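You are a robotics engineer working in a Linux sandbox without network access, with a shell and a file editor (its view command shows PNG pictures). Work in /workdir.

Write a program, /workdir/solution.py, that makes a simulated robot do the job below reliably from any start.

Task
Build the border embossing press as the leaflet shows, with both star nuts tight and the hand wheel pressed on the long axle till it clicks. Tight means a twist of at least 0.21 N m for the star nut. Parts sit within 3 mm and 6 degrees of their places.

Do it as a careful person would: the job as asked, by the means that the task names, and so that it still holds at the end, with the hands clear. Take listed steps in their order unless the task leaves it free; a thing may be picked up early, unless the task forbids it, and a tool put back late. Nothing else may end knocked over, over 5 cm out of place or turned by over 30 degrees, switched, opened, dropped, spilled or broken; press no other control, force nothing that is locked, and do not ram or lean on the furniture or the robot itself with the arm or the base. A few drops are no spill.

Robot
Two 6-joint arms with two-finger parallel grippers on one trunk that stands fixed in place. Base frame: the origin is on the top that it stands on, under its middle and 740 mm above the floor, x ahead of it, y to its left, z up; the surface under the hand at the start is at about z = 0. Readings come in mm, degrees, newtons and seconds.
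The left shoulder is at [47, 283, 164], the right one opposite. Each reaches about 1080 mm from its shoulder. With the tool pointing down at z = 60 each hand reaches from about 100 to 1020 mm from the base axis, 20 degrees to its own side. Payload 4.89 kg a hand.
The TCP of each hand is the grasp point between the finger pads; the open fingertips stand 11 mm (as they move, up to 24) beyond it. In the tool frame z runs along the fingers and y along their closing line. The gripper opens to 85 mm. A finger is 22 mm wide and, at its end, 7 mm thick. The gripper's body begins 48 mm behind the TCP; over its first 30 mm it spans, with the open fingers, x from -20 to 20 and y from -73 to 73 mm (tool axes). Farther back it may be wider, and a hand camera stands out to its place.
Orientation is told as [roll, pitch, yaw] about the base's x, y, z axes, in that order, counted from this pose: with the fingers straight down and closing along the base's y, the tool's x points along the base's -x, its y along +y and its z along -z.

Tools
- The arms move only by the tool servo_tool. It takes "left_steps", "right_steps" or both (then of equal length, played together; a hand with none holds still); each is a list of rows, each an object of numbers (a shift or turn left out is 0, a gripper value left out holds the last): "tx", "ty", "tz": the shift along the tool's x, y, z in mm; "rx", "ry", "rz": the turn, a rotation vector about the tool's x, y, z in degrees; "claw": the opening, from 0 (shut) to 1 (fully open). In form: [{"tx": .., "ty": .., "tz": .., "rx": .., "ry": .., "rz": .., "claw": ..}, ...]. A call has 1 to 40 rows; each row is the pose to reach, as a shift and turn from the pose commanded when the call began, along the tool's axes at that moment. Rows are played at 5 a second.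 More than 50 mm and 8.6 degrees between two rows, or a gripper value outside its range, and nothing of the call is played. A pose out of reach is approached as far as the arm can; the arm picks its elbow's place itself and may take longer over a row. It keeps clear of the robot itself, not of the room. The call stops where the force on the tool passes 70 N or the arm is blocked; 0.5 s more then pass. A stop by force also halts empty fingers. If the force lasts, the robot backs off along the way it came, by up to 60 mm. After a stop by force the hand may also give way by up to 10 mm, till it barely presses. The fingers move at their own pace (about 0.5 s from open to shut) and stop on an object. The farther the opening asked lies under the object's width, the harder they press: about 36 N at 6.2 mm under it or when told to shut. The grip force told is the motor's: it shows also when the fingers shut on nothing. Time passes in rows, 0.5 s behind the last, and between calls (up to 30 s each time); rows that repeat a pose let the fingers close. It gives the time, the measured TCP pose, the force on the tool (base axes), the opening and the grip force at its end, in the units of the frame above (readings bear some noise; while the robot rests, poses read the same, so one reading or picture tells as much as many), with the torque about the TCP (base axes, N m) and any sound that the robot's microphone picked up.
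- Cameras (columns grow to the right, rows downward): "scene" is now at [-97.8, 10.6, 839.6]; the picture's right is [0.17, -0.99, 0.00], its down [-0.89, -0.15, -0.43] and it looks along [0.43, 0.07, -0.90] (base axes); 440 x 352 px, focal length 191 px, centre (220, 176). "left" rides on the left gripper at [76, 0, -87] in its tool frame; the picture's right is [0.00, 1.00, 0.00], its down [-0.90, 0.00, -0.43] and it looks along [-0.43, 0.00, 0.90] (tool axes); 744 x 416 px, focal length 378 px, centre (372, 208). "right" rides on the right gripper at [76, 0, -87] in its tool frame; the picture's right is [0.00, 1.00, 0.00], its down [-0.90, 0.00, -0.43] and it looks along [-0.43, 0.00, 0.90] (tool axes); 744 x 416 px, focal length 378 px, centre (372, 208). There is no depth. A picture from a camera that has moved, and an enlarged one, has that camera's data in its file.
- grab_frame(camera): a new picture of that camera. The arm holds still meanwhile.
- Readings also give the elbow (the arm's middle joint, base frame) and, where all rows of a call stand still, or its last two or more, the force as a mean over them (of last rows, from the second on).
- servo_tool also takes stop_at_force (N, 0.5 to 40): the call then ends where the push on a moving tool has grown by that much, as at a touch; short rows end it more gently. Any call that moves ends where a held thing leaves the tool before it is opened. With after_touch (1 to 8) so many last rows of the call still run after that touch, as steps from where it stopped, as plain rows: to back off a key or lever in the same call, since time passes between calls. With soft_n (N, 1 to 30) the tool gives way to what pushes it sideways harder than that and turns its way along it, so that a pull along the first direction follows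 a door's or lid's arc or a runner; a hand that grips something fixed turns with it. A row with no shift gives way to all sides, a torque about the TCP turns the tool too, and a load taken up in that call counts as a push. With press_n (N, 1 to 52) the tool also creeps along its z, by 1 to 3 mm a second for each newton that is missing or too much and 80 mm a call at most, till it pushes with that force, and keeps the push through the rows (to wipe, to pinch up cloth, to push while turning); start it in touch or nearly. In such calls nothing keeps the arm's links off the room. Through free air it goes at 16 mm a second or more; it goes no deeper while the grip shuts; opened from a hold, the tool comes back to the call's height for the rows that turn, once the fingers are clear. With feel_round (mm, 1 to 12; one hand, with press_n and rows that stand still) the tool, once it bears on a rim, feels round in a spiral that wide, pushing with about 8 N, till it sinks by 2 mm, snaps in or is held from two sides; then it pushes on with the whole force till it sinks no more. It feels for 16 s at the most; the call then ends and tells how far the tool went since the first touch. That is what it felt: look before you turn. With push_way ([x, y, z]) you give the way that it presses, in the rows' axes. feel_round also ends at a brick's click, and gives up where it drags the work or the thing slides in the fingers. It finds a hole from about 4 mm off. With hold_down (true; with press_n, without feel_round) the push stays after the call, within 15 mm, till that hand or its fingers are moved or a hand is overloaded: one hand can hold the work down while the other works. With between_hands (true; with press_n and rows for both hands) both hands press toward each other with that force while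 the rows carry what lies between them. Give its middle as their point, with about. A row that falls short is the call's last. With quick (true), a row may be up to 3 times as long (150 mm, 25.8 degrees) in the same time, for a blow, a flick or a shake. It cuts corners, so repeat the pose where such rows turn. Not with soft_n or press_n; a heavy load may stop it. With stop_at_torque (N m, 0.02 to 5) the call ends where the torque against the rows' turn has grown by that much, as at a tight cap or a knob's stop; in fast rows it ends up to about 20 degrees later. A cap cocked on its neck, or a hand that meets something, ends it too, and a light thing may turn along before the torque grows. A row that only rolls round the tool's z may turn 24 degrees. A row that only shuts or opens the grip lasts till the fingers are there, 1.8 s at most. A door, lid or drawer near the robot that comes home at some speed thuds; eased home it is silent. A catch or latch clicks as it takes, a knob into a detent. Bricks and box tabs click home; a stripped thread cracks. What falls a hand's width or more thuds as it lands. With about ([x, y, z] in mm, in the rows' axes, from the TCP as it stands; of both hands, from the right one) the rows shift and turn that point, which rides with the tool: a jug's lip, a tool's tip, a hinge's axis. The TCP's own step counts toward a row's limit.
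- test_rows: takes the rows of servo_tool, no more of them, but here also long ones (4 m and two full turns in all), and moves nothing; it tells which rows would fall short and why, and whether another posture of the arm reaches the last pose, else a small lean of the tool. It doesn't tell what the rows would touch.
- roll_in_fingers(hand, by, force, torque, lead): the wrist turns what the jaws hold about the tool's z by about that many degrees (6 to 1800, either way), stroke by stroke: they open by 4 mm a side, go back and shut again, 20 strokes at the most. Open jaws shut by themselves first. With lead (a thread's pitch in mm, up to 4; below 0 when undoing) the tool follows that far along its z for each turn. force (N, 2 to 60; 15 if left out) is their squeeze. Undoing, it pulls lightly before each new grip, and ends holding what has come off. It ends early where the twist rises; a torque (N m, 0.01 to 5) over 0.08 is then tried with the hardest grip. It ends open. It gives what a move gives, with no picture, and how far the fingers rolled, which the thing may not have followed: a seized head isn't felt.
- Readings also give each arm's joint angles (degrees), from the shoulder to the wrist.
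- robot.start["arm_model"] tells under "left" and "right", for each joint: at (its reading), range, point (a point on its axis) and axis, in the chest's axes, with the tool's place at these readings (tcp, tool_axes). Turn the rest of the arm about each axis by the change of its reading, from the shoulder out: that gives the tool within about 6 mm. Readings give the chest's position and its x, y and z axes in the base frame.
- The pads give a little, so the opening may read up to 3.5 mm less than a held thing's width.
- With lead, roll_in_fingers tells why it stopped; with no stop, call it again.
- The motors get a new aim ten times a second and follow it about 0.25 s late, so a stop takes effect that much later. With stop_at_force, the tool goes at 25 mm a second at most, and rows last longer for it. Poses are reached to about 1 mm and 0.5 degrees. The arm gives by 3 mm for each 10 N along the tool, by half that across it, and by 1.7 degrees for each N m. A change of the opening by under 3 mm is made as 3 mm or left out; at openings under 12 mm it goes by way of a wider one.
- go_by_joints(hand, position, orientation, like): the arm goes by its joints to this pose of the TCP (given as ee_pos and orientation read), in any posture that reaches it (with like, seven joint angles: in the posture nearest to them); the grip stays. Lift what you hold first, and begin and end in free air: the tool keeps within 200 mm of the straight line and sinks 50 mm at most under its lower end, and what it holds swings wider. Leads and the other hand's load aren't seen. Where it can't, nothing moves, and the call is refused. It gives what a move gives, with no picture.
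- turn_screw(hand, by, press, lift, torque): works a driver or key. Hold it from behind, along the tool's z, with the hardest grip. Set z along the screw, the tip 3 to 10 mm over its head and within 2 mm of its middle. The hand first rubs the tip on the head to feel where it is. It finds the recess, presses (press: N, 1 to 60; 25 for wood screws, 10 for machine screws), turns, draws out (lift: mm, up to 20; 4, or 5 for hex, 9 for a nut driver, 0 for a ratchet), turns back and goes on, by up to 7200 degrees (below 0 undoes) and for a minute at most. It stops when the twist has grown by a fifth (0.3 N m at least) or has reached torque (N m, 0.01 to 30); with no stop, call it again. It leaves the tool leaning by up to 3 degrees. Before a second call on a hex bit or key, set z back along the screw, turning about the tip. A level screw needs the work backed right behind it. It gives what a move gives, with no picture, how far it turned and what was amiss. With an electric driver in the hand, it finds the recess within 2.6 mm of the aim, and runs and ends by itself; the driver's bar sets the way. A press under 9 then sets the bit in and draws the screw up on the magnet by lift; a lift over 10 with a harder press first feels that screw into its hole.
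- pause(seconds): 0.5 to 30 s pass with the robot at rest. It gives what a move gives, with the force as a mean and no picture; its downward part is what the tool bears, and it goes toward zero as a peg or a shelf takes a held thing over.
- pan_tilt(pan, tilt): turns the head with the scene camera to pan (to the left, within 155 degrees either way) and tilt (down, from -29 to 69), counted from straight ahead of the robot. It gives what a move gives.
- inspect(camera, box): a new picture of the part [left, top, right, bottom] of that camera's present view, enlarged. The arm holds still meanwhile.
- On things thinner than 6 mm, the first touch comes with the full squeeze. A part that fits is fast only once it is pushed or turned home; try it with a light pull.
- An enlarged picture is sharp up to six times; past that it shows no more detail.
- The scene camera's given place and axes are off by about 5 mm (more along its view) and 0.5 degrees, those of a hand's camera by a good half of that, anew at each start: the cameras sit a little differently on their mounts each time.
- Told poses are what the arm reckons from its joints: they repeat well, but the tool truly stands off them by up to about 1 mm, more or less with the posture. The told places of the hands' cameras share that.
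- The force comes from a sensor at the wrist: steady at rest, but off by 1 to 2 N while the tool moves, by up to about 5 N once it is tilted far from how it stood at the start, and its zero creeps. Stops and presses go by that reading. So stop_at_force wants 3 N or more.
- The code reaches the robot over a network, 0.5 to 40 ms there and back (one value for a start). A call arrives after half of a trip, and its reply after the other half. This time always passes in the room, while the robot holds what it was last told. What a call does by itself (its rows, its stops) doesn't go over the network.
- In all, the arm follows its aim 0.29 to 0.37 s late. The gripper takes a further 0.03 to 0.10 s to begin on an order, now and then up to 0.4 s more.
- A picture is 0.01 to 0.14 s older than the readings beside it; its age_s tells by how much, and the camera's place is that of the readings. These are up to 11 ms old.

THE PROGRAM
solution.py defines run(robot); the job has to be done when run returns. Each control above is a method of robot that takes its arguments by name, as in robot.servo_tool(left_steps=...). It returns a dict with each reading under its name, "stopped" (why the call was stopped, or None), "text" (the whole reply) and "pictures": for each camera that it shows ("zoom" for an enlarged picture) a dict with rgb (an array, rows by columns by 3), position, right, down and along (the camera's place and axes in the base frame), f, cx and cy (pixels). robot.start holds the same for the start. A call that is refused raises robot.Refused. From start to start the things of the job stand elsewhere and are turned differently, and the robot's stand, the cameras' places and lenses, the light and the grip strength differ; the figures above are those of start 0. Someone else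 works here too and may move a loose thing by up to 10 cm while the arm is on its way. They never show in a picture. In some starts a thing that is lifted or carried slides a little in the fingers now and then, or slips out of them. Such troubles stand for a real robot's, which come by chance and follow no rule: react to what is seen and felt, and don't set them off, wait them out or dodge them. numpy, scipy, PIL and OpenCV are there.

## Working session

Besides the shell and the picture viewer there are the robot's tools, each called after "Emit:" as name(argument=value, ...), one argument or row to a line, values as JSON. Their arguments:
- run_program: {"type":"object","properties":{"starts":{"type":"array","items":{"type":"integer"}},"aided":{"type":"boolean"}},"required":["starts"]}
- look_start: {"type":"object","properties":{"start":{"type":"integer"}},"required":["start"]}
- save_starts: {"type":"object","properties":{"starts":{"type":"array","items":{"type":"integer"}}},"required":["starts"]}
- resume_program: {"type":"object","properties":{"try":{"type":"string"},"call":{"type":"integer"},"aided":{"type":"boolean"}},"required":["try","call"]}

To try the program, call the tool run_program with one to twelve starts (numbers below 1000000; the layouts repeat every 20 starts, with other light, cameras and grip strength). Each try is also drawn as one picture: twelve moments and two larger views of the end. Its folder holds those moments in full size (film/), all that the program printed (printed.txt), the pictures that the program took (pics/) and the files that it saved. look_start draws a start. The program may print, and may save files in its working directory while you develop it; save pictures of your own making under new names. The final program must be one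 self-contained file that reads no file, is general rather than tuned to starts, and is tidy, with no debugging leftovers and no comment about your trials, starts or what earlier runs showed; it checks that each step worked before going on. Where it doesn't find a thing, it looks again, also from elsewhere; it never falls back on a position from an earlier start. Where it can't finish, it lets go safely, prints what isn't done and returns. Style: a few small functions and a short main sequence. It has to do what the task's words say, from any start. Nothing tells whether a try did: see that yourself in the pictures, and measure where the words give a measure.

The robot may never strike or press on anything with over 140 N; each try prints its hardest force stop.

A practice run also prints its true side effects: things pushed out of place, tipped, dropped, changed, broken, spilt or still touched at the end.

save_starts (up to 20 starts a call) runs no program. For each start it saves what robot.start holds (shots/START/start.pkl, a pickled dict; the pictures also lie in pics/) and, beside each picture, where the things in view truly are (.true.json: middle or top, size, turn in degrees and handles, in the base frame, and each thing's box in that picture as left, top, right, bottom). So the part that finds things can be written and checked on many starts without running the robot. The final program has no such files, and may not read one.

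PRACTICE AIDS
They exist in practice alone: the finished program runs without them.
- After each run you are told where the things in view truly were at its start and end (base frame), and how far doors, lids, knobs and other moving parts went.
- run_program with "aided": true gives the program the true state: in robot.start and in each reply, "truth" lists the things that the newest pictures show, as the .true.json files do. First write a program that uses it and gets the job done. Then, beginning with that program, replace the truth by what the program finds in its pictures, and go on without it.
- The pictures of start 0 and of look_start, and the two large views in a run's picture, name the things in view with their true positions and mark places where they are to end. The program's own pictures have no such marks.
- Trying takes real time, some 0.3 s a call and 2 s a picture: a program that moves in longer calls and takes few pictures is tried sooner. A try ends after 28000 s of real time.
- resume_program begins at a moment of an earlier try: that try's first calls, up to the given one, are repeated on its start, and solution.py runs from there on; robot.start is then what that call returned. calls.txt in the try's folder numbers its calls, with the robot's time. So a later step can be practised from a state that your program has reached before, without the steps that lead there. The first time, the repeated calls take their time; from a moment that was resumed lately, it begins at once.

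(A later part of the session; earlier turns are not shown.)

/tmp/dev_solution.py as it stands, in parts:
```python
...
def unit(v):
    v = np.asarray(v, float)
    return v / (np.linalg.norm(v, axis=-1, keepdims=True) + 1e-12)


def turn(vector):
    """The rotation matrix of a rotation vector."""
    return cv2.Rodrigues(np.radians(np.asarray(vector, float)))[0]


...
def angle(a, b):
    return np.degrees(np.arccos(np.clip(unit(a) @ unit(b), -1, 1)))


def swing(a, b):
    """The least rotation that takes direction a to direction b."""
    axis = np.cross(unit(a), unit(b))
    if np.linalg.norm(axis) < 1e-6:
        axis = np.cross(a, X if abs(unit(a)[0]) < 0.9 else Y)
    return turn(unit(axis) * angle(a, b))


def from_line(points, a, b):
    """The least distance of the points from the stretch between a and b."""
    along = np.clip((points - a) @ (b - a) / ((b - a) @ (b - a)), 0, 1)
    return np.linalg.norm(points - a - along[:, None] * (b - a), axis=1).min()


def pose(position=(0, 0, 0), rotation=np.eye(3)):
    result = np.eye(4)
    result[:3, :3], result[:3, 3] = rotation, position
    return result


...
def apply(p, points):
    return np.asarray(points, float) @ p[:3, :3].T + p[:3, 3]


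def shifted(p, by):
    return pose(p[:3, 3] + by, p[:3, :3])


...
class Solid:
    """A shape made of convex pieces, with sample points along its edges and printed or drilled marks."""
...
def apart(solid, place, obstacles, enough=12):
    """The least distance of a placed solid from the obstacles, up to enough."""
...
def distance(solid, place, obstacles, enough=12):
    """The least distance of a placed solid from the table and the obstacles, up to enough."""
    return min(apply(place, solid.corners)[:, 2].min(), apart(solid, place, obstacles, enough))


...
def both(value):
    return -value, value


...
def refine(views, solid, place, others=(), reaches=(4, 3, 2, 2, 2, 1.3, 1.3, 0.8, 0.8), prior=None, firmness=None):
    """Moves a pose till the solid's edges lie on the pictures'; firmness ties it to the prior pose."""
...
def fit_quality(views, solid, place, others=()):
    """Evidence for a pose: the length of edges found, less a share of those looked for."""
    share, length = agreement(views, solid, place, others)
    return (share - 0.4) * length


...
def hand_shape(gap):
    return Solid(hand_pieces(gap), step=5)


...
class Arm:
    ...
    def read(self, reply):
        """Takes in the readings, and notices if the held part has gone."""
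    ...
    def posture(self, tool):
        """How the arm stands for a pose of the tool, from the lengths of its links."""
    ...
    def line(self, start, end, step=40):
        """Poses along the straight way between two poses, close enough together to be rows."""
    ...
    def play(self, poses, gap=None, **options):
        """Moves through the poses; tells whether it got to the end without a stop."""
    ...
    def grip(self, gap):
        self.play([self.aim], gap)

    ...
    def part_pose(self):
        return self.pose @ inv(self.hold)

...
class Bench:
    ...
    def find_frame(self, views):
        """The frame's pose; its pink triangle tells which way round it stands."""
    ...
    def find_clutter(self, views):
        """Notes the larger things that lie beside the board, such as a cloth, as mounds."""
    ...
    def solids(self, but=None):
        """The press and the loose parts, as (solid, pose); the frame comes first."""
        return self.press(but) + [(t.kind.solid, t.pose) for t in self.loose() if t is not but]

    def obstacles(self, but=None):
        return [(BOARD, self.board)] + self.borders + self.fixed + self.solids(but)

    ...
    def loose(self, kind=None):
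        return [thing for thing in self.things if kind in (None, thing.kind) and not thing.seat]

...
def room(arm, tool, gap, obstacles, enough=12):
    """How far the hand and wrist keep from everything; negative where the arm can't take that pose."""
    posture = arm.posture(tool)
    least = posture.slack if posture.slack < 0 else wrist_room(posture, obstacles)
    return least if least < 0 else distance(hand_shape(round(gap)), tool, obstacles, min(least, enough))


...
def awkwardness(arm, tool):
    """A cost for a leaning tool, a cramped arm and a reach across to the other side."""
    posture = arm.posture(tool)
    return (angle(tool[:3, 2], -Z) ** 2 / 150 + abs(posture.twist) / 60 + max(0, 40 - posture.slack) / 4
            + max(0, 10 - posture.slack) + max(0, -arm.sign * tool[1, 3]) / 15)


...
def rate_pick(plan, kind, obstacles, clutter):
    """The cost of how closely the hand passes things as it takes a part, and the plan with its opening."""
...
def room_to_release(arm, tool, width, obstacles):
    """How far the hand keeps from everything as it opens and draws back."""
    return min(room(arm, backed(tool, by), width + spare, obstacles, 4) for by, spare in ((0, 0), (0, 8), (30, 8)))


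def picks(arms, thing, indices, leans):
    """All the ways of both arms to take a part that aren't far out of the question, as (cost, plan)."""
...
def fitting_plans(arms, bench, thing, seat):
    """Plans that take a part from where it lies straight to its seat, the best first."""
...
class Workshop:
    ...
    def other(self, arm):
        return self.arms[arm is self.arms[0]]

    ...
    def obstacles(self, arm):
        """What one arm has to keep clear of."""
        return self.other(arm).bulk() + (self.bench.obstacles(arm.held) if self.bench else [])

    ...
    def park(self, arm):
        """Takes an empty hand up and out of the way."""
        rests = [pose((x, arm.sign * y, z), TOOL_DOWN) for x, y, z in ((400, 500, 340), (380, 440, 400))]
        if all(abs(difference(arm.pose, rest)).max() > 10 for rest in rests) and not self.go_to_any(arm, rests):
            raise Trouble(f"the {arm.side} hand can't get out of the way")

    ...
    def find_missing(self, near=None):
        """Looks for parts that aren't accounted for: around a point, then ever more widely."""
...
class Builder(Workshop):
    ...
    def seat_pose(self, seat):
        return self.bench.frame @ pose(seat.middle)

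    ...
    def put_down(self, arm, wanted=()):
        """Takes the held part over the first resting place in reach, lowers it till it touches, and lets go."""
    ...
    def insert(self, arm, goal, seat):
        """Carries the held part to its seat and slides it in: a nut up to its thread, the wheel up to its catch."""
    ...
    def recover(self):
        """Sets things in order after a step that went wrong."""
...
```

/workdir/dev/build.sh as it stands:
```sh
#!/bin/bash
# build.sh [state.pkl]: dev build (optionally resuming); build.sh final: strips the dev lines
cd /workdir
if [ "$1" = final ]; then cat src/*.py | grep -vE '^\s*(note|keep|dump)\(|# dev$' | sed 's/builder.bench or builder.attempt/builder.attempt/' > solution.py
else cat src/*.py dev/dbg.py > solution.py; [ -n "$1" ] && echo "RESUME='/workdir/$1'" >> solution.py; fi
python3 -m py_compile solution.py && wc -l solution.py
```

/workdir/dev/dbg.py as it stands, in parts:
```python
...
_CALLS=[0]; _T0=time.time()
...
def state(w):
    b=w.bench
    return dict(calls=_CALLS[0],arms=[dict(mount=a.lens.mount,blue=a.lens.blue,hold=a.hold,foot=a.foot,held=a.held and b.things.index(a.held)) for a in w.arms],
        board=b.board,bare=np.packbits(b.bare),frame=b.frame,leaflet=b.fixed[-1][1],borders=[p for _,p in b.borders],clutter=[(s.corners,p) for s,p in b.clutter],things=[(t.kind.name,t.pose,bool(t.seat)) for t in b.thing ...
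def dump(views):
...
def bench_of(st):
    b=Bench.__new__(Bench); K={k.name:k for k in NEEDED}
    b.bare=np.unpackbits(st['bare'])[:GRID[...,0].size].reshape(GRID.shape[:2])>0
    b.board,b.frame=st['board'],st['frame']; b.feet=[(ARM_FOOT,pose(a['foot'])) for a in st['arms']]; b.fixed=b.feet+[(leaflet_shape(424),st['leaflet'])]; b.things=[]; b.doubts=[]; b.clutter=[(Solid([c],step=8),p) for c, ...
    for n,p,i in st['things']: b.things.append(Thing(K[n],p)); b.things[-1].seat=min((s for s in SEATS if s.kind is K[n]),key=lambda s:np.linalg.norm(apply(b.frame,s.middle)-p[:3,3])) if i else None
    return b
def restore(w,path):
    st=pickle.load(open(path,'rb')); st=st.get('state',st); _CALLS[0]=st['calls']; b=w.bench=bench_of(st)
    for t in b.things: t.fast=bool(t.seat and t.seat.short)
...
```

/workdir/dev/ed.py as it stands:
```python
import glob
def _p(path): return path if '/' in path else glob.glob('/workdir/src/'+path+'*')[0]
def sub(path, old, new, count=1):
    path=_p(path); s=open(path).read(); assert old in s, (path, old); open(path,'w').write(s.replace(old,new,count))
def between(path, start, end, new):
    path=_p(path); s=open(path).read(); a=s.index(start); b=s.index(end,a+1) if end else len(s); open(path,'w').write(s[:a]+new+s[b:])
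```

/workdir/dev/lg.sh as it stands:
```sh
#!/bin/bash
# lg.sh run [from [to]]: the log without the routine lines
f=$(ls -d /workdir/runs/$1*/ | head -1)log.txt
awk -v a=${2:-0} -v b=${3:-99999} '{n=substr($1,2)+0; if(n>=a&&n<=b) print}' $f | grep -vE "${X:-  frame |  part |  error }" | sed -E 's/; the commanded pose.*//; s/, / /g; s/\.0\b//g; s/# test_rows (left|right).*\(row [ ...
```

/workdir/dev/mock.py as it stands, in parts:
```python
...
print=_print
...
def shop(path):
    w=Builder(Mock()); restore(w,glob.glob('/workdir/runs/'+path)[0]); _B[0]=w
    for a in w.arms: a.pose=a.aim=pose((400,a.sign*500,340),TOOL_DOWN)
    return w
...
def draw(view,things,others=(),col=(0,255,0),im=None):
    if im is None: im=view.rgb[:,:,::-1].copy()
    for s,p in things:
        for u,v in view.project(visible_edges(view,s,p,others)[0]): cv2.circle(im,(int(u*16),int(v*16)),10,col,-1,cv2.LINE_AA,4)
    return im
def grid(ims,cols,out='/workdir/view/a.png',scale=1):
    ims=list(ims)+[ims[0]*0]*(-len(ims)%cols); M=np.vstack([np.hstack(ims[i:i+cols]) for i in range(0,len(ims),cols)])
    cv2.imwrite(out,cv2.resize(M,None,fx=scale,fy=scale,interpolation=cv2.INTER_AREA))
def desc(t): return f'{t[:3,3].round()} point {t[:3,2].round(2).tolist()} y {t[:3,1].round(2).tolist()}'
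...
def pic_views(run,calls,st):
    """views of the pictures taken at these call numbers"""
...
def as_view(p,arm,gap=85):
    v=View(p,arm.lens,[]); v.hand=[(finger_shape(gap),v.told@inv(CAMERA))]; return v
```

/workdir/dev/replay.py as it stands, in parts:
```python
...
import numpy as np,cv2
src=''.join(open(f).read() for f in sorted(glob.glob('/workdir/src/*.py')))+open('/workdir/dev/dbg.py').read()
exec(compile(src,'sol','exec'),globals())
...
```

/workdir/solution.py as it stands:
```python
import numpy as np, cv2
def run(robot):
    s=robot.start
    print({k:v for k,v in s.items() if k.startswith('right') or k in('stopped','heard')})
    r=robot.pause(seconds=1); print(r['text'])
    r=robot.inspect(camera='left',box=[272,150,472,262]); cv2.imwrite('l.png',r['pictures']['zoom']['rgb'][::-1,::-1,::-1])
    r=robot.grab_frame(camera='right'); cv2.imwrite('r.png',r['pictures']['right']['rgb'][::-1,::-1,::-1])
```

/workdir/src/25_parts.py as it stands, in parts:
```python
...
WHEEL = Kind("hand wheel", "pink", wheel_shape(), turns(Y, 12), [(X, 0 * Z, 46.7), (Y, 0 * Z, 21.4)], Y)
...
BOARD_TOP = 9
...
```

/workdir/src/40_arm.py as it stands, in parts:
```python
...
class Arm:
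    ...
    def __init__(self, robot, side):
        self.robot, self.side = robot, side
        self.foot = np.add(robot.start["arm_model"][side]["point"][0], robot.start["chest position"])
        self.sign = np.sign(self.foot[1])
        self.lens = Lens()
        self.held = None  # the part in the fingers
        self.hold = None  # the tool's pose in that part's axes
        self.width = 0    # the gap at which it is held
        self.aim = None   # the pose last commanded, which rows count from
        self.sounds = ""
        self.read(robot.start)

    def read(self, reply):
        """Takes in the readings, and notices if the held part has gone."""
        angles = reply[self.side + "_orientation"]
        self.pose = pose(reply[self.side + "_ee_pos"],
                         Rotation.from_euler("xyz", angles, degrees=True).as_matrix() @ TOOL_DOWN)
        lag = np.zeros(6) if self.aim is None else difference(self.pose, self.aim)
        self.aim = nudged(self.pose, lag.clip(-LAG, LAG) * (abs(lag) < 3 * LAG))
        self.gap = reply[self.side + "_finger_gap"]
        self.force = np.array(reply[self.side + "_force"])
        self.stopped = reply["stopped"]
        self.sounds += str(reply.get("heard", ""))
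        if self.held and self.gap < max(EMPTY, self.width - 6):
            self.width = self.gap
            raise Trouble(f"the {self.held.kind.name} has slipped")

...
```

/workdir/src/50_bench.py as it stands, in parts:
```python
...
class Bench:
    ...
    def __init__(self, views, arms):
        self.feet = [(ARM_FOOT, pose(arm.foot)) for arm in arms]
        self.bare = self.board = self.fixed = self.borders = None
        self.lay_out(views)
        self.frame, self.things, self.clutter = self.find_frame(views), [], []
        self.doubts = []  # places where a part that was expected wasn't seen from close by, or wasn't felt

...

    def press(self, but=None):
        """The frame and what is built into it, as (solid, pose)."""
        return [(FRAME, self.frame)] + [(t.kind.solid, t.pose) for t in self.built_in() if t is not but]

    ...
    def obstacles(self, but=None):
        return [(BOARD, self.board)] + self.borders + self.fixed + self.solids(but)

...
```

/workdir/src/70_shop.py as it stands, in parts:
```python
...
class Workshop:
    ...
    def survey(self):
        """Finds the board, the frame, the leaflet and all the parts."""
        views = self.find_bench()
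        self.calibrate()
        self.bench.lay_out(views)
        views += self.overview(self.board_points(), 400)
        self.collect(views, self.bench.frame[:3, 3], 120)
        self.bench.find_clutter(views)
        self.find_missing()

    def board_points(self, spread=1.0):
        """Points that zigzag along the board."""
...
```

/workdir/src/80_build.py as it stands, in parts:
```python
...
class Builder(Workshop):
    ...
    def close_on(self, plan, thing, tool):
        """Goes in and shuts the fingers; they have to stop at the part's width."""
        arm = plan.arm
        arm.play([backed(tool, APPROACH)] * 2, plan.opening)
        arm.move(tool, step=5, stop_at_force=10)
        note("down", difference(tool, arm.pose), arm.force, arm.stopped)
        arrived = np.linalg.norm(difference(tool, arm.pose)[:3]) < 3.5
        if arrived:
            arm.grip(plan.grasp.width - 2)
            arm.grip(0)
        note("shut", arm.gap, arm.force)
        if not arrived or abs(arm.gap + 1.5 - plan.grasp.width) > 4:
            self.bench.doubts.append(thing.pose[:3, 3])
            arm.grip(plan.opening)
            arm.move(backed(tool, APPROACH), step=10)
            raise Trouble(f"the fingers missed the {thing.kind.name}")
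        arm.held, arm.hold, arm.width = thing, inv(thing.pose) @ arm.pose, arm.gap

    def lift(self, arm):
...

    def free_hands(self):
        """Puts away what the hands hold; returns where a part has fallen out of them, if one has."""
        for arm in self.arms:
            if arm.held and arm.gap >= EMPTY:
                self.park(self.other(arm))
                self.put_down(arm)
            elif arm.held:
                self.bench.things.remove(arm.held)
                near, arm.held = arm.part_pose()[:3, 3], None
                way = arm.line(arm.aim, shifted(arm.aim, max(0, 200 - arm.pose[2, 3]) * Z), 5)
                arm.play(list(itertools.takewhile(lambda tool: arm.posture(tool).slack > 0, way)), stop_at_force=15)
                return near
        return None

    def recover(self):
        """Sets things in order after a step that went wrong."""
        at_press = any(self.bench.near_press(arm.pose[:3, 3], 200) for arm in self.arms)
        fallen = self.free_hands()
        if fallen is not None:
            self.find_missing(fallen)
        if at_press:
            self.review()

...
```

```bash
cd /workdir; cat > /tmp/e.py <<'E'
exec(open('/workdir/dev/ed.py').read())
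sub('40','''        self.held = None  # the part in the fingers
        self.hold = None  # the tool's pose in that part's axes
        self.width = 0    # the gap at which it is held
        self.aim = None   # the pose last commanded, which rows count from
''','''        self.held = None      # the part in the fingers
        self.hold = None      # the tool's pose in that part's axes
        self.width = 0        # the gap at which it is held
        self.slipped = False  # whether the fingers have shut further since they took it
        self.aim = None       # the pose last commanded, which rows count from
''')
sub('40','''        if self.held and self.gap < max(EMPTY, self.width - 6):
            self.width = self.gap
''','''        if self.held and self.gap < max(EMPTY, self.width - 4.5):
            self.width, self.slipped = self.gap, True
''')
sub('80','''        arm.held, arm.hold, arm.width = thing, inv(thing.pose) @ arm.pose, arm.gap
''','''        arm.held, arm.hold, arm.width, arm.slipped = thing, inv(thing.pose) @ arm.pose, arm.gap, False
''')
between('80','    def free_hands(self):','    def recover(self):','''    def has_lost(self, arm):
        """Whether the fingers are empty, or may have shut on something else after their part slipped."""
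        return arm.gap < EMPTY or (arm.slipped and
                                   distance(hand_shape(round(arm.gap)), arm.pose, self.bench.obstacles(arm.held)) < 6)

    def free_hands(self):
        """Puts away what the hands hold; returns where a part has fallen out of them, if one has."""
        for arm in self.arms:
            if arm.held and self.has_lost(arm):
                self.bench.things.remove(arm.held)
                near, arm.held = arm.part_pose()[:3, 3], None
                arm.grip(arm.gap + 9)
                way = arm.line(arm.aim, shifted(arm.aim, max(0, 200 - arm.pose[2, 3]) * Z), 5)
                arm.play(list(itertools.takewhile(lambda tool: arm.posture(tool).slack > 0, way)), stop_at_force=15)
                return near
            if arm.held:
                self.park(self.other(arm))
                self.put_down(arm)
        return None

''')
E
python /tmp/e.py; dev/build.sh runs/049_start178/state_1.pkl; cat >> solution.py <<'E'
_resume=resume
def resume(w):
    _resume(w); _CALLS[0]=148; a=w.arms[1]; t=min(w.bench.loose(BRASS),key=lambda t:t.pose[1,3])
    a.held=t; a.hold=inv(w.seat_pose(SEATS[1]))@a.pose; a.width=a.gap; a.slipped=True; w.upset=True
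    del SEATS[3:]
E
X='  frame |  error |test|  part ' dev/lg.sh 049_start170 | grep -B8 -A22 "missed the hand" | cut -c1-200
```

```text
2221 solution.py
[770]   # roll_in_fingers fingers rolled: 40 / strokes: 2
[772]   # roll_in_fingers fingers rolled: 40 / strokes: 1
[777] check star nut [0 0.1 -0.7 1.6 -1.1 0] True
[777] SAVED 13 real 2306 cpu 332
[785] examined hand wheel 2 0.76 [0.3 -0.5 -0.6]
[788] hover right 46.7 [0 -11.1 19.2] [47 3 73] 62.7 [-0.1 0.2 0.3 0.3 0 0.2] 0.86
[790] down [0.7 -0.1 -0.3 -0.3 0.1 -0] [-1.4 -1.3 -1.2] None
[792] shut 51.2 [5.4 -2.4 6]
[794] PRINT Hitch: the fingers missed the hand wheel.
[794] TRACE 
[800] examined hand wheel 2 0.77 [-0.7 -0.5 0.4]
[803] hover right 46.7 [0 -11.1 19.2] [45 3 78] 62.7 [-0.1 0.1 0 0.1 0.1 0.2] 0.88
[805] down [-0.4 0.1 0.2 0.1 0.2 0.3] [-1.6 -1.6 -1.3] None
[807] shut 47.4 [0.8 -1.4 9.1]
[808]   # servo_tool stopped in row 9 (right hand): the held thing left the tool
[808] PRINT Hitch: the hand wheel has slipped.
[808] TRACE 
[809] missing ['hand wheel']
[824] doubt [242.2 -173.5 26.3] ['hand wheel'] 0.88
[824] found hand wheel 0.88 [242.2 -173.8 24.9] [-93 13 8]
[830] examined hand wheel 2 0.88 [-0 0.2 0]
[834] hover right 46.7 [0 -12.8 12.8] [-42 25 144] 62.7 [-0.1 -0.1 0.3 0 0.2 -0.1] 0.94
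[836] down [-0.7 0.5 -0.3 0.1 -0.2 0.1] [-0.3 1.5 -0.3] None
[838] shut 47.4 [-0.2 1.4 -0.1]
[854] in [0 0 0] [-0.4 -0.3 -0.6 -0.1 -0.2 -0.3] [-2.5 0 -3.7]
[855] press [-3.2 -5.6 -3.1] 
[856] press [-3.5 -12.1 -2.8] 
[857] press [-2.8 -15.4 -2.4] 
[858]   # servo_tool heard: snap
[858] press [-2.5 -20.9 -2.1] snap
[867] check hand wheel [-0.1 -0.5 -0.5 -0.3 0 0.1] True
```

Emit:
resume_program(
  try="049_start178",
  call=148,
)

```text
start 178: the program ran to its end; ended at 437 s after 102 calls; force stops 0; side effects: none; picture: runs/051_start178/film.png
truly, at the start (base frame, mm): brass block middle [353.0, 288.0, 17.0], turned -147.0 degrees; brass block middle [340.0, -85.0, 17.0], turned -87.0 degrees; white block middle [285.0, 211.0, 24.0], turned -100.0 degrees; white block middle [330.0, -217.0, 24.0], turned 69.0 degrees; black block middle [313.0, 344.0, 22.0], turned 168.0 degrees; black block middle [236.0, -179.0, 22.0], turned 154.0 degrees; rubber roller middle [490.0, 256.0, 24.0], turned 180.0 degrees; pattern roller middle [420.0, 265.0, 24.0], turned -180.0 degrees; top plate middle [490.0, -175.0, 21.0], turned -90.0 degrees; feed tray middle [473.0, -333.0, 34.0], turned 178.0 degrees; feed tray middle [447.0, 492.0, 21.0], turned 26.0 degrees; hand wheel middle [301.0, -294.0, 32.0], turned -141.0 degrees; star nut middle [501.0, -53.0, 17.0], turned -177.0 degrees; press leaflet middle [680.0, -40.0, 133.0], turned -90.0 degrees; press frame middle [405.0, 50.0, 70.0], turned -90.0 degrees; blue project board middle [385.0, 50.0, 9.0], turned -90.0 degrees
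truly, at the end (base frame, mm): brass block middle [406.0, 103.0, 47.0], turned -90.0 degrees; brass block middle [405.0, -3.0, 47.0], turned -90.0 degrees; white block middle [285.0, 211.0, 24.0], turned -100.0 degrees; white block middle [330.0, -217.0, 24.0], turned 69.0 degrees; black block middle [313.0, 344.0, 22.0], turned 168.0 degrees; black block middle [236.0, -179.0, 22.0], turned 154.0 degrees; rubber roller middle [405.0, 42.0, 55.0], turned 0.0 degrees; pattern roller middle [420.0, 265.0, 24.0], turned -180.0 degrees; top plate middle [490.0, -175.0, 21.0], turned -90.0 degrees; feed tray middle [473.0, -333.0, 34.0], turned 178.0 degrees; feed tray middle [447.0, 492.0, 21.0], turned 26.0 degrees; hand wheel middle [301.0, -294.0, 32.0], turned -143.0 degrees; star nut middle [501.0, -53.0, 17.0], turned -177.0 degrees; star nut middle [385.0, -278.0, 17.0], turned -4.0 degrees; napkin middle [431.0, 611.0, 27.0], its own corners [[329.0, 717.0, 45.0], [367.0, 580.0, 0.0], [522.0, 515.0, 8.0], [581.0, 596.0, 15.0]], 23% lying open; gold ribbon reel middle [696.0, -554.0, 30.0], turned 90.0 degrees
The press is built.
```

```bash
cd /workdir; cat > /tmp/t2.py <<'E'
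import re,glob,ast,sys
exec(open('/workdir/dev/mock.py').read())
rows=[]
for f in sorted(glob.glob('/workdir/runs/04[0-9]_*/log.txt')):
    L=open(f).read().split('\n')
    for i,l in enumerate(L):
        m=re.match(r'\[(\d+)\] hover (\w+) 46.7 (\[.*?\]) (\[.*?\]) ([\d.]+)',l)
        if m:
            hold=np.array(eval(m[3])); R=turn(eval(m[4]))@TOOL_DOWN
            shut=next((x for x in L[i:i+5] if ' shut ' in x),'')
            hit=next((x for x in L[i:i+9] if 'Hitch' in x),'')
            rows.append((round(abs(np.degrees(np.arcsin(R[2,1])))),round(angle(R[:,2],-Z)),f.split('/')[-2],m[2],hold.tolist(),m[5],shut[6:],hit[12:]))
for r in sorted(rows): print(*r)
E
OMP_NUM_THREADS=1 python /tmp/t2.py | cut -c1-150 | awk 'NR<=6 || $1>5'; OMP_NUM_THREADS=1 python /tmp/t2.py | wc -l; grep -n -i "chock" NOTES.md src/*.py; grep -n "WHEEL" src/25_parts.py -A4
```

```text
3 29 049_start169 right [0.0, -7.1, 12.3] 62.7 shut 46.9 [1.0, -1.5, -2.5] 
4 28 044_start131 right [0.0, -7.1, 12.3] 62.7 shut 46.9 [-1.3, 0.1, 1.2] 
4 28 044_start139 right [0.0, -7.1, 12.3] 62.7 shut 46.8 [-1.2, -1.0, -0.1] 
4 28 047_start154 right [0.0, -7.1, 12.3] 62.7 shut 46.7 [-1.7, 0.8, -1.1] 
4 28 047_start163 right [0.0, -6.1, 10.5] 62.7 shut 46.8 [1.5, 1.3, -0.7] 
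4 28 049_start179 right [0.0, -7.1, 12.3] 62.7 shut 46.9 [2.2, 2.5, 0.4] 
9 36 049_start170 right [0.0, -12.8, 12.8] 62.7 shut 47.4 [-0.2, 1.4, -0.1] 
26 38 047_start165 right [0.0, -9.1, 15.7] 62.7 shut 47.2 [4.9, 1.4, 13.8] 
32 41 049_start170 right [0.0, -11.1, 19.2] 62.7 shut 47.4 [0.8, -1.4, 9.1] Hitch: the hand wheel has slipped.
32 43 047_start162 right [0.0, -6.6, 19.5] 62.7 shut 46.7 [2.6, 4.2, 13.7] 
34 43 044_start127 right [0.0, -11.1, 19.2] 62.7 shut 46.8 [6.9, -4.4, 14.2] 
34 43 044_start130 right [0.0, -11.1, 19.2] 62.7 shut 46.6 [-0.3, -2.9, 13.0] 
34 43 047_start167 right [0.0, -11.1, 19.2] 62.7 shut 46.5 [4.3, -6.0, 9.5] 
34 43 048_start161 right [0.0, -6.6, 19.5] 62.7 shut 46.8 [4.3, 1.8, 16.4] 
34 44 047_start160 right [0.0, -6.6, 19.5] 62.7 shut 46.7 [2.9, -3.3, 12.0] 
34 44 049_start180 right [0.0, -6.6, 19.5] 62.7 shut 46.9 [-0.3, -1.6, 16.7] 
35 44 049_start170 right [0.0, -11.1, 19.2] 62.7 shut 51.2 [5.4, -2.4, 6.0] Hitch: the fingers missed the hand wheel.
39
105:WHEEL = Kind("hand wheel", "pink", wheel_shape(), turns(Y, 12), [(X, 0 * Z, 46.7), (Y, 0 * Z, 21.4)], Y)
106-ROLLERS = RUBBER, PATTERN
107-THIN = TRAY, PLATE  # these are best held deep in the fingers
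108-FRAME = frame_shape()
109-FRAME_KIND = Kind("frame", "pale", FRAME, HALF_TURN, [])
```

```bash
cd /workdir; cat src/25_parts.py | sed -n 60,114p; cat > /tmp/t3.py <<'E'
exec(open('/workdir/dev/mock.py').read())
ims=[]
for run,calls in (('047_start165',(684,687,690,701,704,707)),('049_start170',(782,785,788))):
    w=shop(run+'/state_13.pkl'); arm=w.arms[1]
    d='/workdir/runs/'+run
    cs=[int(l.split()[0]) for l in open(d+'/calls.txt') if l.split()[-1] in('inspect','grab_frame')]
    cc=[c for c in cs if calls[0]-4<=c<=calls[2]]
    vs=[as_view(p,arm) for p in pic_views(run,cc,None)]
    wh=w.bench.loose(WHEEL)[0]; p=refine(vs,WHEEL.solid,wh.pose)
    ax=unit(p[:3,1]*(1,1,0)); base=pose((*p[:2,3],BOARD_TOP),np.column_stack([np.cross(ax,Z),ax,Z]))
    print(run,cc,p[:3,3],BOARD_TOP)
    best=[]
    for x0 in np.arange(14,24,1.):
      for wd in (5,6,7):
        for h in (4,5,6,7,8):
          for L in (12,13,14):
            S=Solid([box((x0,x0+wd),both(L),(0,h)),box((-x0-wd,-x0),both(L),(0,h))])
            best.append((fit_quality(vs,S,base,[(WHEEL.solid,p)]),x0,wd,h,L))
    best.sort(reverse=True); print(best[:4])
    _,x0,wd,h,L=best[0]; S=Solid([box((x0,x0+wd),both(L),(0,h)),box((-x0-wd,-x0),both(L),(0,h))])
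    for v in vs: ims.append(cv2.resize(draw(v,[(S,base)],[(WHEEL.solid,p)]),(744,416))[::-1,::-1][60:360,150:600])
grid(ims,3)
E
OMP_NUM_THREADS=1 python /tmp/t3.py
```

```text
def wheel_shape():
    return Solid([piece @ turn(15 * Y) for piece in star(12, 24.15, 22.6, both(10.7), Y)],
                 [(circle(5.15, 10.7 * Y, Y), Y)], step=2)


def leaflet_shape(length):
    """The leaflet, which stands like a tent."""
    return Solid([[(x, y, z) for x, z in ((-96.5, 0), (96.5, 0), (0, 265)) for y in both(length / 2)]], step=8)


def turns(axis, count):
    """So many rotations, evenly spaced round an axis."""
    return [turn(axis * 360 * k / count) for k in range(count)]


class Kind:
    """A sort of part, described in the way round that it sits in the press."""

    def __init__(self, name, colour, solid, alike, grips, spin=None):
        self.name, self.colour, self.solid = name, colour, solid
        self.alike = [pose(rotation=r) for r in alike]  # the turns that leave it looking the same
        self.grips = grips                              # (closing line, middle, width)
        self.spin = spin                                # the axis about which its turn in the press is free

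    def spun_like(self, place, like):
        """The pose, with its free turn taken from another one."""
        if self.spin is None:
            return place
        return pose(place[:3, 3], swing(like[:3, :3] @ self.spin, place[:3, :3] @ self.spin) @ like[:3, :3])


STUD = np.array([20.05, 53.15, 0])
TRIANGLE = np.array([(-43.8, -50.3, 17.6), (-69.4, -63.9, 17.6), (-69.4, -36.8, 17.6)])  # marks the wheel's side
BLOCK_GRIPS = [(Y, 0 * Z, 21), (X, 0 * Z, 34)]
HALF_TURN, EITHER_WAY_UP = turns(Z, 2), [a @ b for a in turns(Z, 2) for b in turns(X, 2)]
BRASS = Kind("brass block", "yellow", block_shape(16, [1]), HALF_TURN, BLOCK_GRIPS + [(Z, 0 * Z, 16)])
WHITE = Kind("white block", "pale", block_shape(30, [1, -1]), EITHER_WAY_UP, BLOCK_GRIPS + [(Z, 0 * Z, 30)])
BLACK = Kind("black block", "dark", block_shape(26, [-1]), HALF_TURN, BLOCK_GRIPS + [(Z, 0 * Z, 26)])
RUBBER = Kind("rubber roller", "dark", roller_shape(82), turns(Y, 24), [(X, 0 * Z, 29)], Y)
PATTERN = Kind("pattern roller", "yellow", roller_shape(64), [a @ b for a in HALF_TURN for b in turns(Y, 24)],
               [(X, 0 * Z, 29)], Y)
TRAY = Kind("feed tray", "pale", tray_shape(), HALF_TURN, [(Y, 19 * Z, 58), (X, 15 * Z, 60), (X, -6 * Z, 24),
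                                                           (Y, -6 * Z, 36)])
PLATE = Kind("top plate", "pink", plate_shape(), HALF_TURN, [(X, 0 * Z, 58)])
NUT = Kind("star nut", "dark", nut_shape(), turns(Z, 7), [(X, 0.75 * X + 3 * Z, 28.5), (Y, 3 * Z, 29.2)], Z)
WHEEL = Kind("hand wheel", "pink", wheel_shape(), turns(Y, 12), [(X, 0 * Z, 46.7), (Y, 0 * Z, 21.4)], Y)
ROLLERS = RUBBER, PATTERN
THIN = TRAY, PLATE  # these are best held deep in the fingers
FRAME = frame_shape()
FRAME_KIND = Kind("frame", "pale", FRAME, HALF_TURN, [])
BOARD_TOP = 9
BOARD = Solid([box(both(165), both(390), (-BOARD_TOP, 0))], step=8)
BORDER = Solid([box(both(900), (0, 200), (0, 900))], step=300)  # of the space that the arms keep to


047_start165 [684, 687, 690] [ 301.1 -344.7   32.2] 9
[(np.float64(29.73360297763402), np.float64(20.0), 5, 8, 12), (np.float64(24.663982272503066), np.float64(17.0), 5, 8, 12), (np.float64(24.524994866192056), np.float64(17.0), 5, 7, 12), (np.float64(24.286552987502155), np.float64(19.0), 6, 5, 12)]
049_start170 [782, 785, 788] [ 251.1 -194.1   31.8] 9
[(np.float64(37.501290495307906), np.float64(18.0), 5, 8, 14), (np.float64(36.70093339541192), np.float64(18.0), 5, 7, 14), (np.float64(32.175184813913575), np.float64(17.0), 6, 8, 14), (np.float64(30.741585032676063), np.float64(18.0), 7, 7, 14)]
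```

View /workdir/view/a.png

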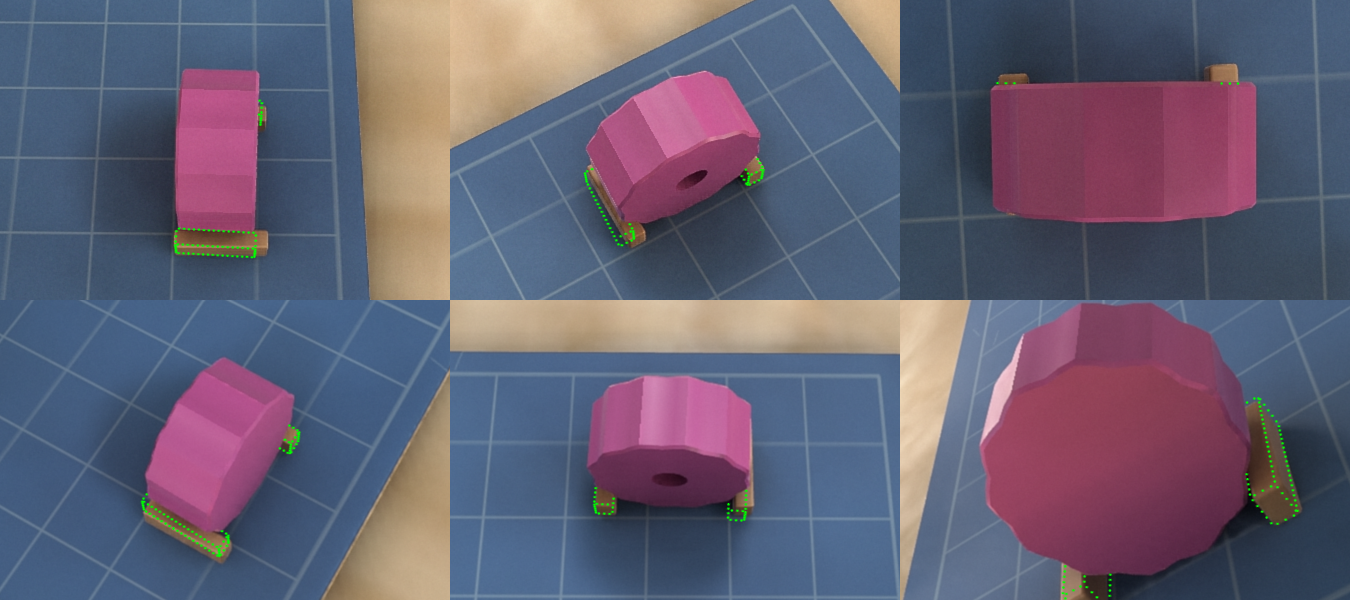

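```bash
cd /workdir; cat > /tmp/t4.py <<'E'
exec(open('/workdir/dev/mock.py').read())
CH=Solid([box(both(25),both(17),(0,8))],step=3)
for run in ('047_start165','049_start170','049_start180','047_start162','047_start167','049_start169','049_start173'):
    w=shop(run+'/state_13.pkl'); b=w.bench
    wh=b.loose(WHEEL)[0]; p=wh.pose
    ax=unit(p[:3,1]*(1,1,0)); base=pose((*p[:2,3],BOARD_TOP),np.column_stack([np.cross(ax,Z),ax,Z]))
    print(run,p[:3,3],p[:3,1])
    for hard in (0,1):
        if hard: b.fixed.insert(0,(CH,base))
        t=time.time()
        for pl in itertools.islice(fitting_plans(w.arms,b,wh,SEATS[-1]),3):
            print('   ',hard,pl.arm.side,pl.grasp.hold[:3,3],desc(pl.tool),'cost',round(pl.grasp.cost,1),'awk',round(awkwardness(pl.arm,pl.tool),1),'slack',round(pl.arm.posture(pl.tool).slack),'chock',round(min(apart(hand_shape(g),pl.tool,[(CH,base)]) for g in (47,63)),1),pl.opening)
        print('   t',round(time.time()-t,1))
E
OMP_NUM_THREADS=1 python /tmp/t4.py
```

```text
047_start165 [ 301.2 -344.9   33.4] [ 0.  1. -0.]
    0 right [ 0.  -7.6  5.1] [ 301. -352.   39.] point [-0.02, 0.47, -0.88] y [1.0, -0.0, -0.02] cost 4.1 awk 13.5 slack 10 chock -0.8 62.7
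    0 right [ 0.  -7.6  5.1] [ 301. -352.   39.] point [-0.02, 0.47, -0.88] y [-1.0, 0.0, 0.02] cost 4.1 awk 15.1 slack 10 chock -0.8 62.7
    0 right [  0.  -11.    3.1] [ 301. -356.   37.] point [-0.02, 0.47, -0.88] y [1.0, -0.0, -0.02] cost 10.8 awk 13.2 slack 11 chock -1.8 62.7
   t 1.9
    1 right [  0.  -14.    8.3] [ 301. -359.   42.] point [-0.02, 0.47, -0.88] y [1.0, -0.0, -0.02] cost 12.4 awk 13.4 slack 10 chock 1.8 62.7
    1 right [  0.  -14.    8.3] [ 301. -359.   42.] point [-0.02, 0.47, -0.88] y [-1.0, 0.0, 0.02] cost 12.4 awk 15.0 slack 10 chock 1.8 62.7
    1 right [  0.  -10.5   6.1] [ 301. -355.   40.] point [-0.01, 0.85, -0.53] y [1.0, -0.0, -0.02] cost 2.3 awk 30.0 slack 11 chock 2.4 62.7
   t 2.1
049_start170 [ 250.9 -193.7   32.1] [0. 1. 0.]
    0 right [  0.  -11.1  19.2] [ 261. -205.   48.] point [-0.44, 0.53, -0.73] y [-0.85, 0.01, 0.53] cost 13.6 awk 14.3 slack 54 chock -2.6 62.7
    0 right [ 0.  -6.6 19.5] [ 261. -201.   48.] point [-0.44, 0.53, -0.73] y [-0.85, 0.01, 0.53] cost 14.0 awk 14.2 slack 57 chock -2.2 62.7
    0 right [  0.  -11.1  19.2] [ 261. -205.   48.] point [-0.44, 0.53, -0.73] y [0.85, -0.01, -0.53] cost 13.6 awk 14.0 slack 54 chock -2.6 62.7
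   t 1.6
   t 1.5
049_start180 [ 250.4 -294.1   33. ] [ 0.  1. -0.]
    0 right [  0.  -11.1  19.2] [ 261. -305.   49.] point [-0.46, 0.5, -0.73] y [-0.84, 0.01, 0.54] cost 13.6 awk 20.9 slack 13 chock -1.7 62.7
    0 right [  0.  -11.1  19.2] [ 261. -305.   49.] point [-0.46, 0.5, -0.73] y [0.84, -0.01, -0.54] cost 13.6 awk 20.2 slack 13 chock -1.7 62.7
    0 right [ 0.  -6.6 19.5] [ 261. -301.   49.] point [-0.46, 0.5, -0.73] y [-0.84, 0.01, 0.54] cost 14.0 awk 20.6 slack 14 chock -1.5 62.7
   t 1.4
   t 1.3
047_start162 [ 250.6 -293.4   33.1] [ 0.  1. -0.]
    0 right [  0.  -10.1  17.5] [ 260. -303.   48.] point [-0.45, 0.49, -0.75] y [-0.86, 0.01, 0.52] cost 11.2 awk 20.5 slack 12 chock -2.4 62.7
    0 right [  0.  -10.1  17.5] [ 260. -303.   48.] point [-0.45, 0.49, -0.75] y [0.86, -0.01, -0.52] cost 11.2 awk 19.8 slack 12 chock -2.4 62.7
    0 right [ 0.  -5.6 17.7] [ 260. -299.   48.] point [-0.45, 0.49, -0.75] y [-0.86, 0.01, 0.52] cost 12.0 awk 20.2 slack 13 chock -2.3 62.7
   t 1.3
   t 1.3
047_start167 [ 251.4 -144.1   35.7] [-0.  1. -0.]
    0 right [ 0.  -9.1 15.7] [ 260. -153.   49.] point [-0.46, 0.48, -0.75] y [-0.85, 0.01, 0.53] cost 8.7 awk 13.0 slack 80 chock -2.1 62.7
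    0 right [ 0.  -8.1 14. ] [ 259. -152.   48.] point [-0.46, 0.48, -0.75] y [-0.85, 0.01, 0.53] cost 6.3 awk 13.0 slack 80 chock -3.1 62.7
    0 right [  0.  -10.1  17.5] [ 261. -154.   51.] point [-0.46, 0.48, -0.75] y [-0.85, 0.01, 0.53] cost 11.2 awk 13.0 slack 79 chock -0.6 62.7
   t 3.1
   t 1.9
049_start169 [ 300.7 -293.3   33.9] [ 0.  1. -0.]
    0 right [ 0.  -6.1 10.5] [ 301. -299.   45.] point [-0.03, 0.49, -0.87] y [1.0, -0.01, -0.03] cost 2.2 awk 15.7 slack 9 chock 3.1 62.7
    0 right [ 0.  -6.1 10.5] [ 301. -299.   45.] point [-0.03, 0.49, -0.87] y [-1.0, 0.01, 0.03] cost 2.2 awk 16.9 slack 9 chock 3.1 62.7
    0 right [ 0.  -5.1  8.8] [ 301. -298.   43.] point [-0.03, 0.49, -0.87] y [1.0, -0.01, -0.03] cost 0.6 awk 17.5 slack 7 chock 2.0 62.7
   t 1.9
    1 right [ 0.  -6.1 10.5] [ 301. -299.   45.] point [-0.03, 0.49, -0.87] y [1.0, -0.01, -0.03] cost 2.2 awk 15.7 slack 9 chock 3.1 62.7
    1 right [ 0.  -6.1 10.5] [ 301. -299.   45.] point [-0.03, 0.49, -0.87] y [-1.0, 0.01, 0.03] cost 2.2 awk 16.9 slack 9 chock 3.1 62.7
    1 right [ 0.  -5.1  8.8] [ 301. -298.   43.] point [-0.03, 0.49, -0.87] y [1.0, -0.01, -0.03] cost 0.6 awk 17.5 slack 7 chock 2.0 62.7
   t 1.6
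049_start173 [ 301.3 -444.7   32.6] [-0.  1. -0.]
    0 right [ 0.  -6.1 10.5] [ 302. -451.   43.] point [-0.03, 0.49, -0.87] y [1.0, 0.0, -0.03] cost 2.2 awk 7.5 slack 35 chock 1.8 62.7
    0 right [ 0.  -5.1  8.8] [ 302. -450.   41.] point [-0.03, 0.49, -0.87] y [1.0, 0.0, -0.03] cost 0.6 awk 7.6 slack 35 chock 1.3 62.7
    0 right [ 0.  -7.6  5.1] [ 301. -452.   38.] point [-0.03, 0.49, -0.87] y [1.0, 0.0, -0.03] cost 4.1 awk 7.5 slack 35 chock -2.0 62.7
   t 1.7
    1 right [ 0.  -7.1 12.3] [ 302. -452.   45.] point [-0.03, 0.49, -0.87] y [1.0, 0.0, -0.03] cost 4.3 awk 7.4 slack 36 chock 3.8 62.7
    1 right [ 0.  -8.1 14. ] [ 302. -453.   47.] point [-0.03, 0.49, -0.87] y [1.0, 0.0, -0.03] cost 6.3 awk 7.3 slack 36 chock 4.3 62.7
    1 right [ 0.  -9.1 15.7] [ 302. -454.   48.] point [-0.03, 0.49, -0.87] y [1.0, 0.0, -0.03] cost 8.7 awk 7.3 slack 36 chock 6.3 62.7
   t 1.5
```

```bash
cd /workdir; cat > /tmp/t5.py <<'E'
exec(open('/workdir/dev/mock.py').read())
for run in ('049_start170','047_start167','049_start180'):
    w=shop(run+'/state_13.pkl'); b=w.bench
    wh=b.loose(WHEEL)[0]; obs=b.obstacles(wh)
    print(run)
    seen=0
    for cost,pl in sorted(picks(w.arms,wh,[0],(30,45,60)),key=lambda c:c[0]):
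        if pl.arm.side=='right' and abs(pl.tool[2,1])<0.2 and cost<1.5:
            arm=pl.arm; goal=w.seat_pose(SEATS[-1])@pl.grasp.hold
            po=arm.posture(pl.tool)
            hand=apply(pl.tool,hand_shape(85).corners)
            print('  ',round(cost,1),desc(pl.tool),'slack',round(po.slack),'twist',round(po.twist),'links',[round(from_line(hand,*l)-r) for l,r in zip(po.links,(115,65,95,88))],'span',round(np.linalg.norm(po.wrist[4]-po.links[1][1])),'room',round(room(arm,pl.tool,47,obs),1),'goal',round(room_to_release(arm,goal,47,obs),1), 'pick',rate_pick(pl,WHEEL,obs,[]) is not None)
            seen+=1
            if seen>7: break
E
OMP_NUM_THREADS=1 python /tmp/t5.py
```

```text
049_start170
   0.0 [ 251. -198.   39.] point [-0.02, 0.52, -0.86] y [-1.0, 0.03, 0.04] slack -38 twist 101 links [78, 45, 15, 108] span 120 room -37.6 goal 1.5 pick False
   0.0 [ 251. -198.   39.] point [-0.02, 0.52, -0.86] y [1.0, -0.03, -0.04] slack -38 twist -79 links [86, 45, 15, 108] span 120 room -37.6 goal 1.5 pick False
   0.0 [ 251. -200.   38.] point [-0.0, 0.72, -0.69] y [-1.0, 0.03, 0.04] slack -54 twist 127 links [71, 20, -10, 118] span 104 room -54.1 goal 0.9 pick False
   0.0 [ 251. -200.   38.] point [-0.0, 0.72, -0.69] y [1.0, -0.03, -0.04] slack -54 twist -53 links [71, 20, -10, 118] span 104 room -54.1 goal 0.9 pick False
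   0.0 [ 251. -201.   36.] point [0.01, 0.88, -0.48] y [-1.0, 0.03, 0.04] slack -61 twist 150 links [62, 11, -19, 120] span 97 room -61.2 goal 1.2 pick False
   0.0 [ 251. -201.   36.] point [0.01, 0.88, -0.48] y [1.0, -0.03, -0.04] slack -61 twist -30 links [62, 11, -19, 120] span 97 room -61.2 goal 1.2 pick False
   0.6 [ 251. -199.   41.] point [-0.02, 0.52, -0.86] y [-1.0, 0.03, 0.04] slack -36 twist 102 links [77, 43, 13, 108] span 122 room -36.2 goal 2.5 pick False
   0.6 [ 251. -199.   41.] point [-0.02, 0.52, -0.86] y [1.0, -0.03, -0.04] slack -36 twist -78 links [85, 43, 13, 108] span 122 room -36.2 goal 2.5 pick False
047_start167
   0.0 [ 252. -148.   43.] point [-0.03, 0.48, -0.88] y [-1.0, -0.0, 0.03] slack -13 twist 83 links [108, 98, 68, 107] span 145 room -13.5 goal 1.5 pick False
   0.0 [ 252. -148.   43.] point [-0.03, 0.48, -0.88] y [1.0, 0.0, -0.03] slack -13 twist -97 links [129, 98, 68, 107] span 145 room -13.5 goal 1.5 pick False
   0.0 [ 252. -150.   42.] point [-0.02, 0.69, -0.72] y [-1.0, -0.0, 0.03] slack -51 twist 103 links [102, 67, 37, 121] span 107 room -50.9 goal 0.9 pick False
   0.0 [ 252. -150.   42.] point [-0.02, 0.69, -0.72] y [1.0, 0.0, -0.03] slack -51 twist -77 links [111, 67, 37, 121] span 107 room -50.9 goal 0.9 pick False
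   0.0 [ 252. -151.   40.] point [-0.02, 0.85, -0.52] y [-1.0, -0.0, 0.03] slack -65 twist 129 links [96, 50, 20, 129] span 93 room -64.6 goal 1.2 pick False
   0.0 [ 252. -151.   40.] point [-0.02, 0.85, -0.52] y [1.0, 0.0, -0.03] slack -65 twist -51 links [96, 50, 20, 129] span 93 room -64.6 goal 1.2 pick False
   0.6 [ 252. -149.   45.] point [-0.03, 0.48, -0.88] y [-1.0, -0.0, 0.03] slack -13 twist 84 links [108, 97, 67, 107] span 145 room -12.8 goal 2.5 pick False
   0.6 [ 252. -149.   45.] point [-0.03, 0.48, -0.88] y [1.0, 0.0, -0.03] slack -13 twist -96 links [128, 97, 67, 107] span 145 room -12.8 goal 2.5 pick False
049_start180
   0.0 [ 251. -298.   40.] point [-0.04, 0.49, -0.87] y [-1.0, 0.01, 0.05] slack -49 twist 134 links [22, -19, -49, 97] span 136 room -48.8 goal 1.5 pick False
   0.0 [ 251. -298.   40.] point [-0.04, 0.49, -0.87] y [1.0, -0.01, -0.05] slack -49 twist -46 links [22, -19, -49, 97] span 136 room -48.8 goal 1.5 pick False
   0.0 [ 251. -300.   39.] point [-0.03, 0.7, -0.71] y [-1.0, 0.01, 0.05] slack -51 twist 152 links [14, -21, -51, 100] span 135 room -50.6 goal 0.9 pick False
   0.0 [ 251. -300.   39.] point [-0.03, 0.7, -0.71] y [1.0, -0.01, -0.05] slack -51 twist -28 links [14, -21, -51, 100] span 135 room -50.6 goal 0.9 pick False
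   0.0 [ 250. -301.   37.] point [-0.02, 0.86, -0.51] y [-1.0, 0.01, 0.05] slack -34 twist 163 links [10, -4, -34, 98] span 138 room -33.9 goal 1.2 pick False
   0.0 [ 250. -301.   37.] point [-0.02, 0.86, -0.51] y [1.0, -0.01, -0.05] slack -34 twist -17 links [10, -4, -34, 98] span 138 room -33.6 goal 1.2 pick False
   0.6 [ 251. -299.   42.] point [-0.04, 0.49, -0.87] y [-1.0, 0.01, 0.05] slack -50 twist 134 links [22, -20, -50, 96] span 138 room -50.0 goal 2.5 pick False
   0.6 [ 251. -299.   42.] point [-0.04, 0.49, -0.87] y [1.0, -0.01, -0.05] slack -50 twist -46 links [22, -20, -50, 96] span 138 room -50.0 goal 2.5 pick False
```

```bash
cd /workdir; cat > /tmp/e.py <<'E'
exec(open('/workdir/dev/ed.py').read())
sub('25','''BORDER = Solid(''','''CHOCKS = Solid([box(both(25), both(17), (0, 8))], step=3)  # that keep the hand wheel from rolling
BORDER = Solid(''')
sub('50','''        self.frame, self.things, self.clutter = self.find_frame(views), [], []
''','''        self.frame, self.things, self.clutter, self.chocks = self.find_frame(views), [], [], []
''')
sub('50','''    def press(self, but=None):
''','''    def note_chocks(self):
        """Takes it that a hand wheel which stands on its rim has chocks beside it."""
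        self.chocks = [(CHOCKS, pose((*wheel.pose[:2, 3], BOARD_TOP), swing(Y, wheel.pose[:3, 1] * (1, 1, 0))))
                       for wheel in self.loose(WHEEL) if abs(wheel.pose[2, 1]) < 0.2]

    def press(self, but=None):
''')
sub('50','self.borders + self.fixed + self.solids(but)','self.borders + self.fixed + self.chocks + self.solids(but)')
sub('70','''        self.bench.find_clutter(views)
        self.find_missing()
''','''        self.bench.find_clutter(views)
        self.find_missing()
        self.bench.note_chocks()
''')
sub('/workdir/dev/dbg.py',"board=b.board,bare","chocks=[p for _,p in b.chocks],board=b.board,bare")
sub('/workdir/dev/dbg.py',"if i else None\n    return b","if i else None\n    b.note_chocks()\n    if 'chocks' in st: b.chocks=[(CHOCKS,p) for p in st['chocks']]\n    return b")
E
python /tmp/e.py; dev/build.sh runs/049_start170/state_13.pkl; for r in 049_start170 049_start180 047_start162 047_start167 047_start165; do grep "SAVED 13" runs/$r/log.txt; done
```

```text
2230 solution.py
[777] SAVED 13 real 2306 cpu 332
[578] SAVED 13 real 1978 cpu 251
[706] SAVED 13 real 2257 cpu 326
[653] SAVED 13 real 2142 cpu 280
[679] SAVED 13 real 2220 cpu 315
```

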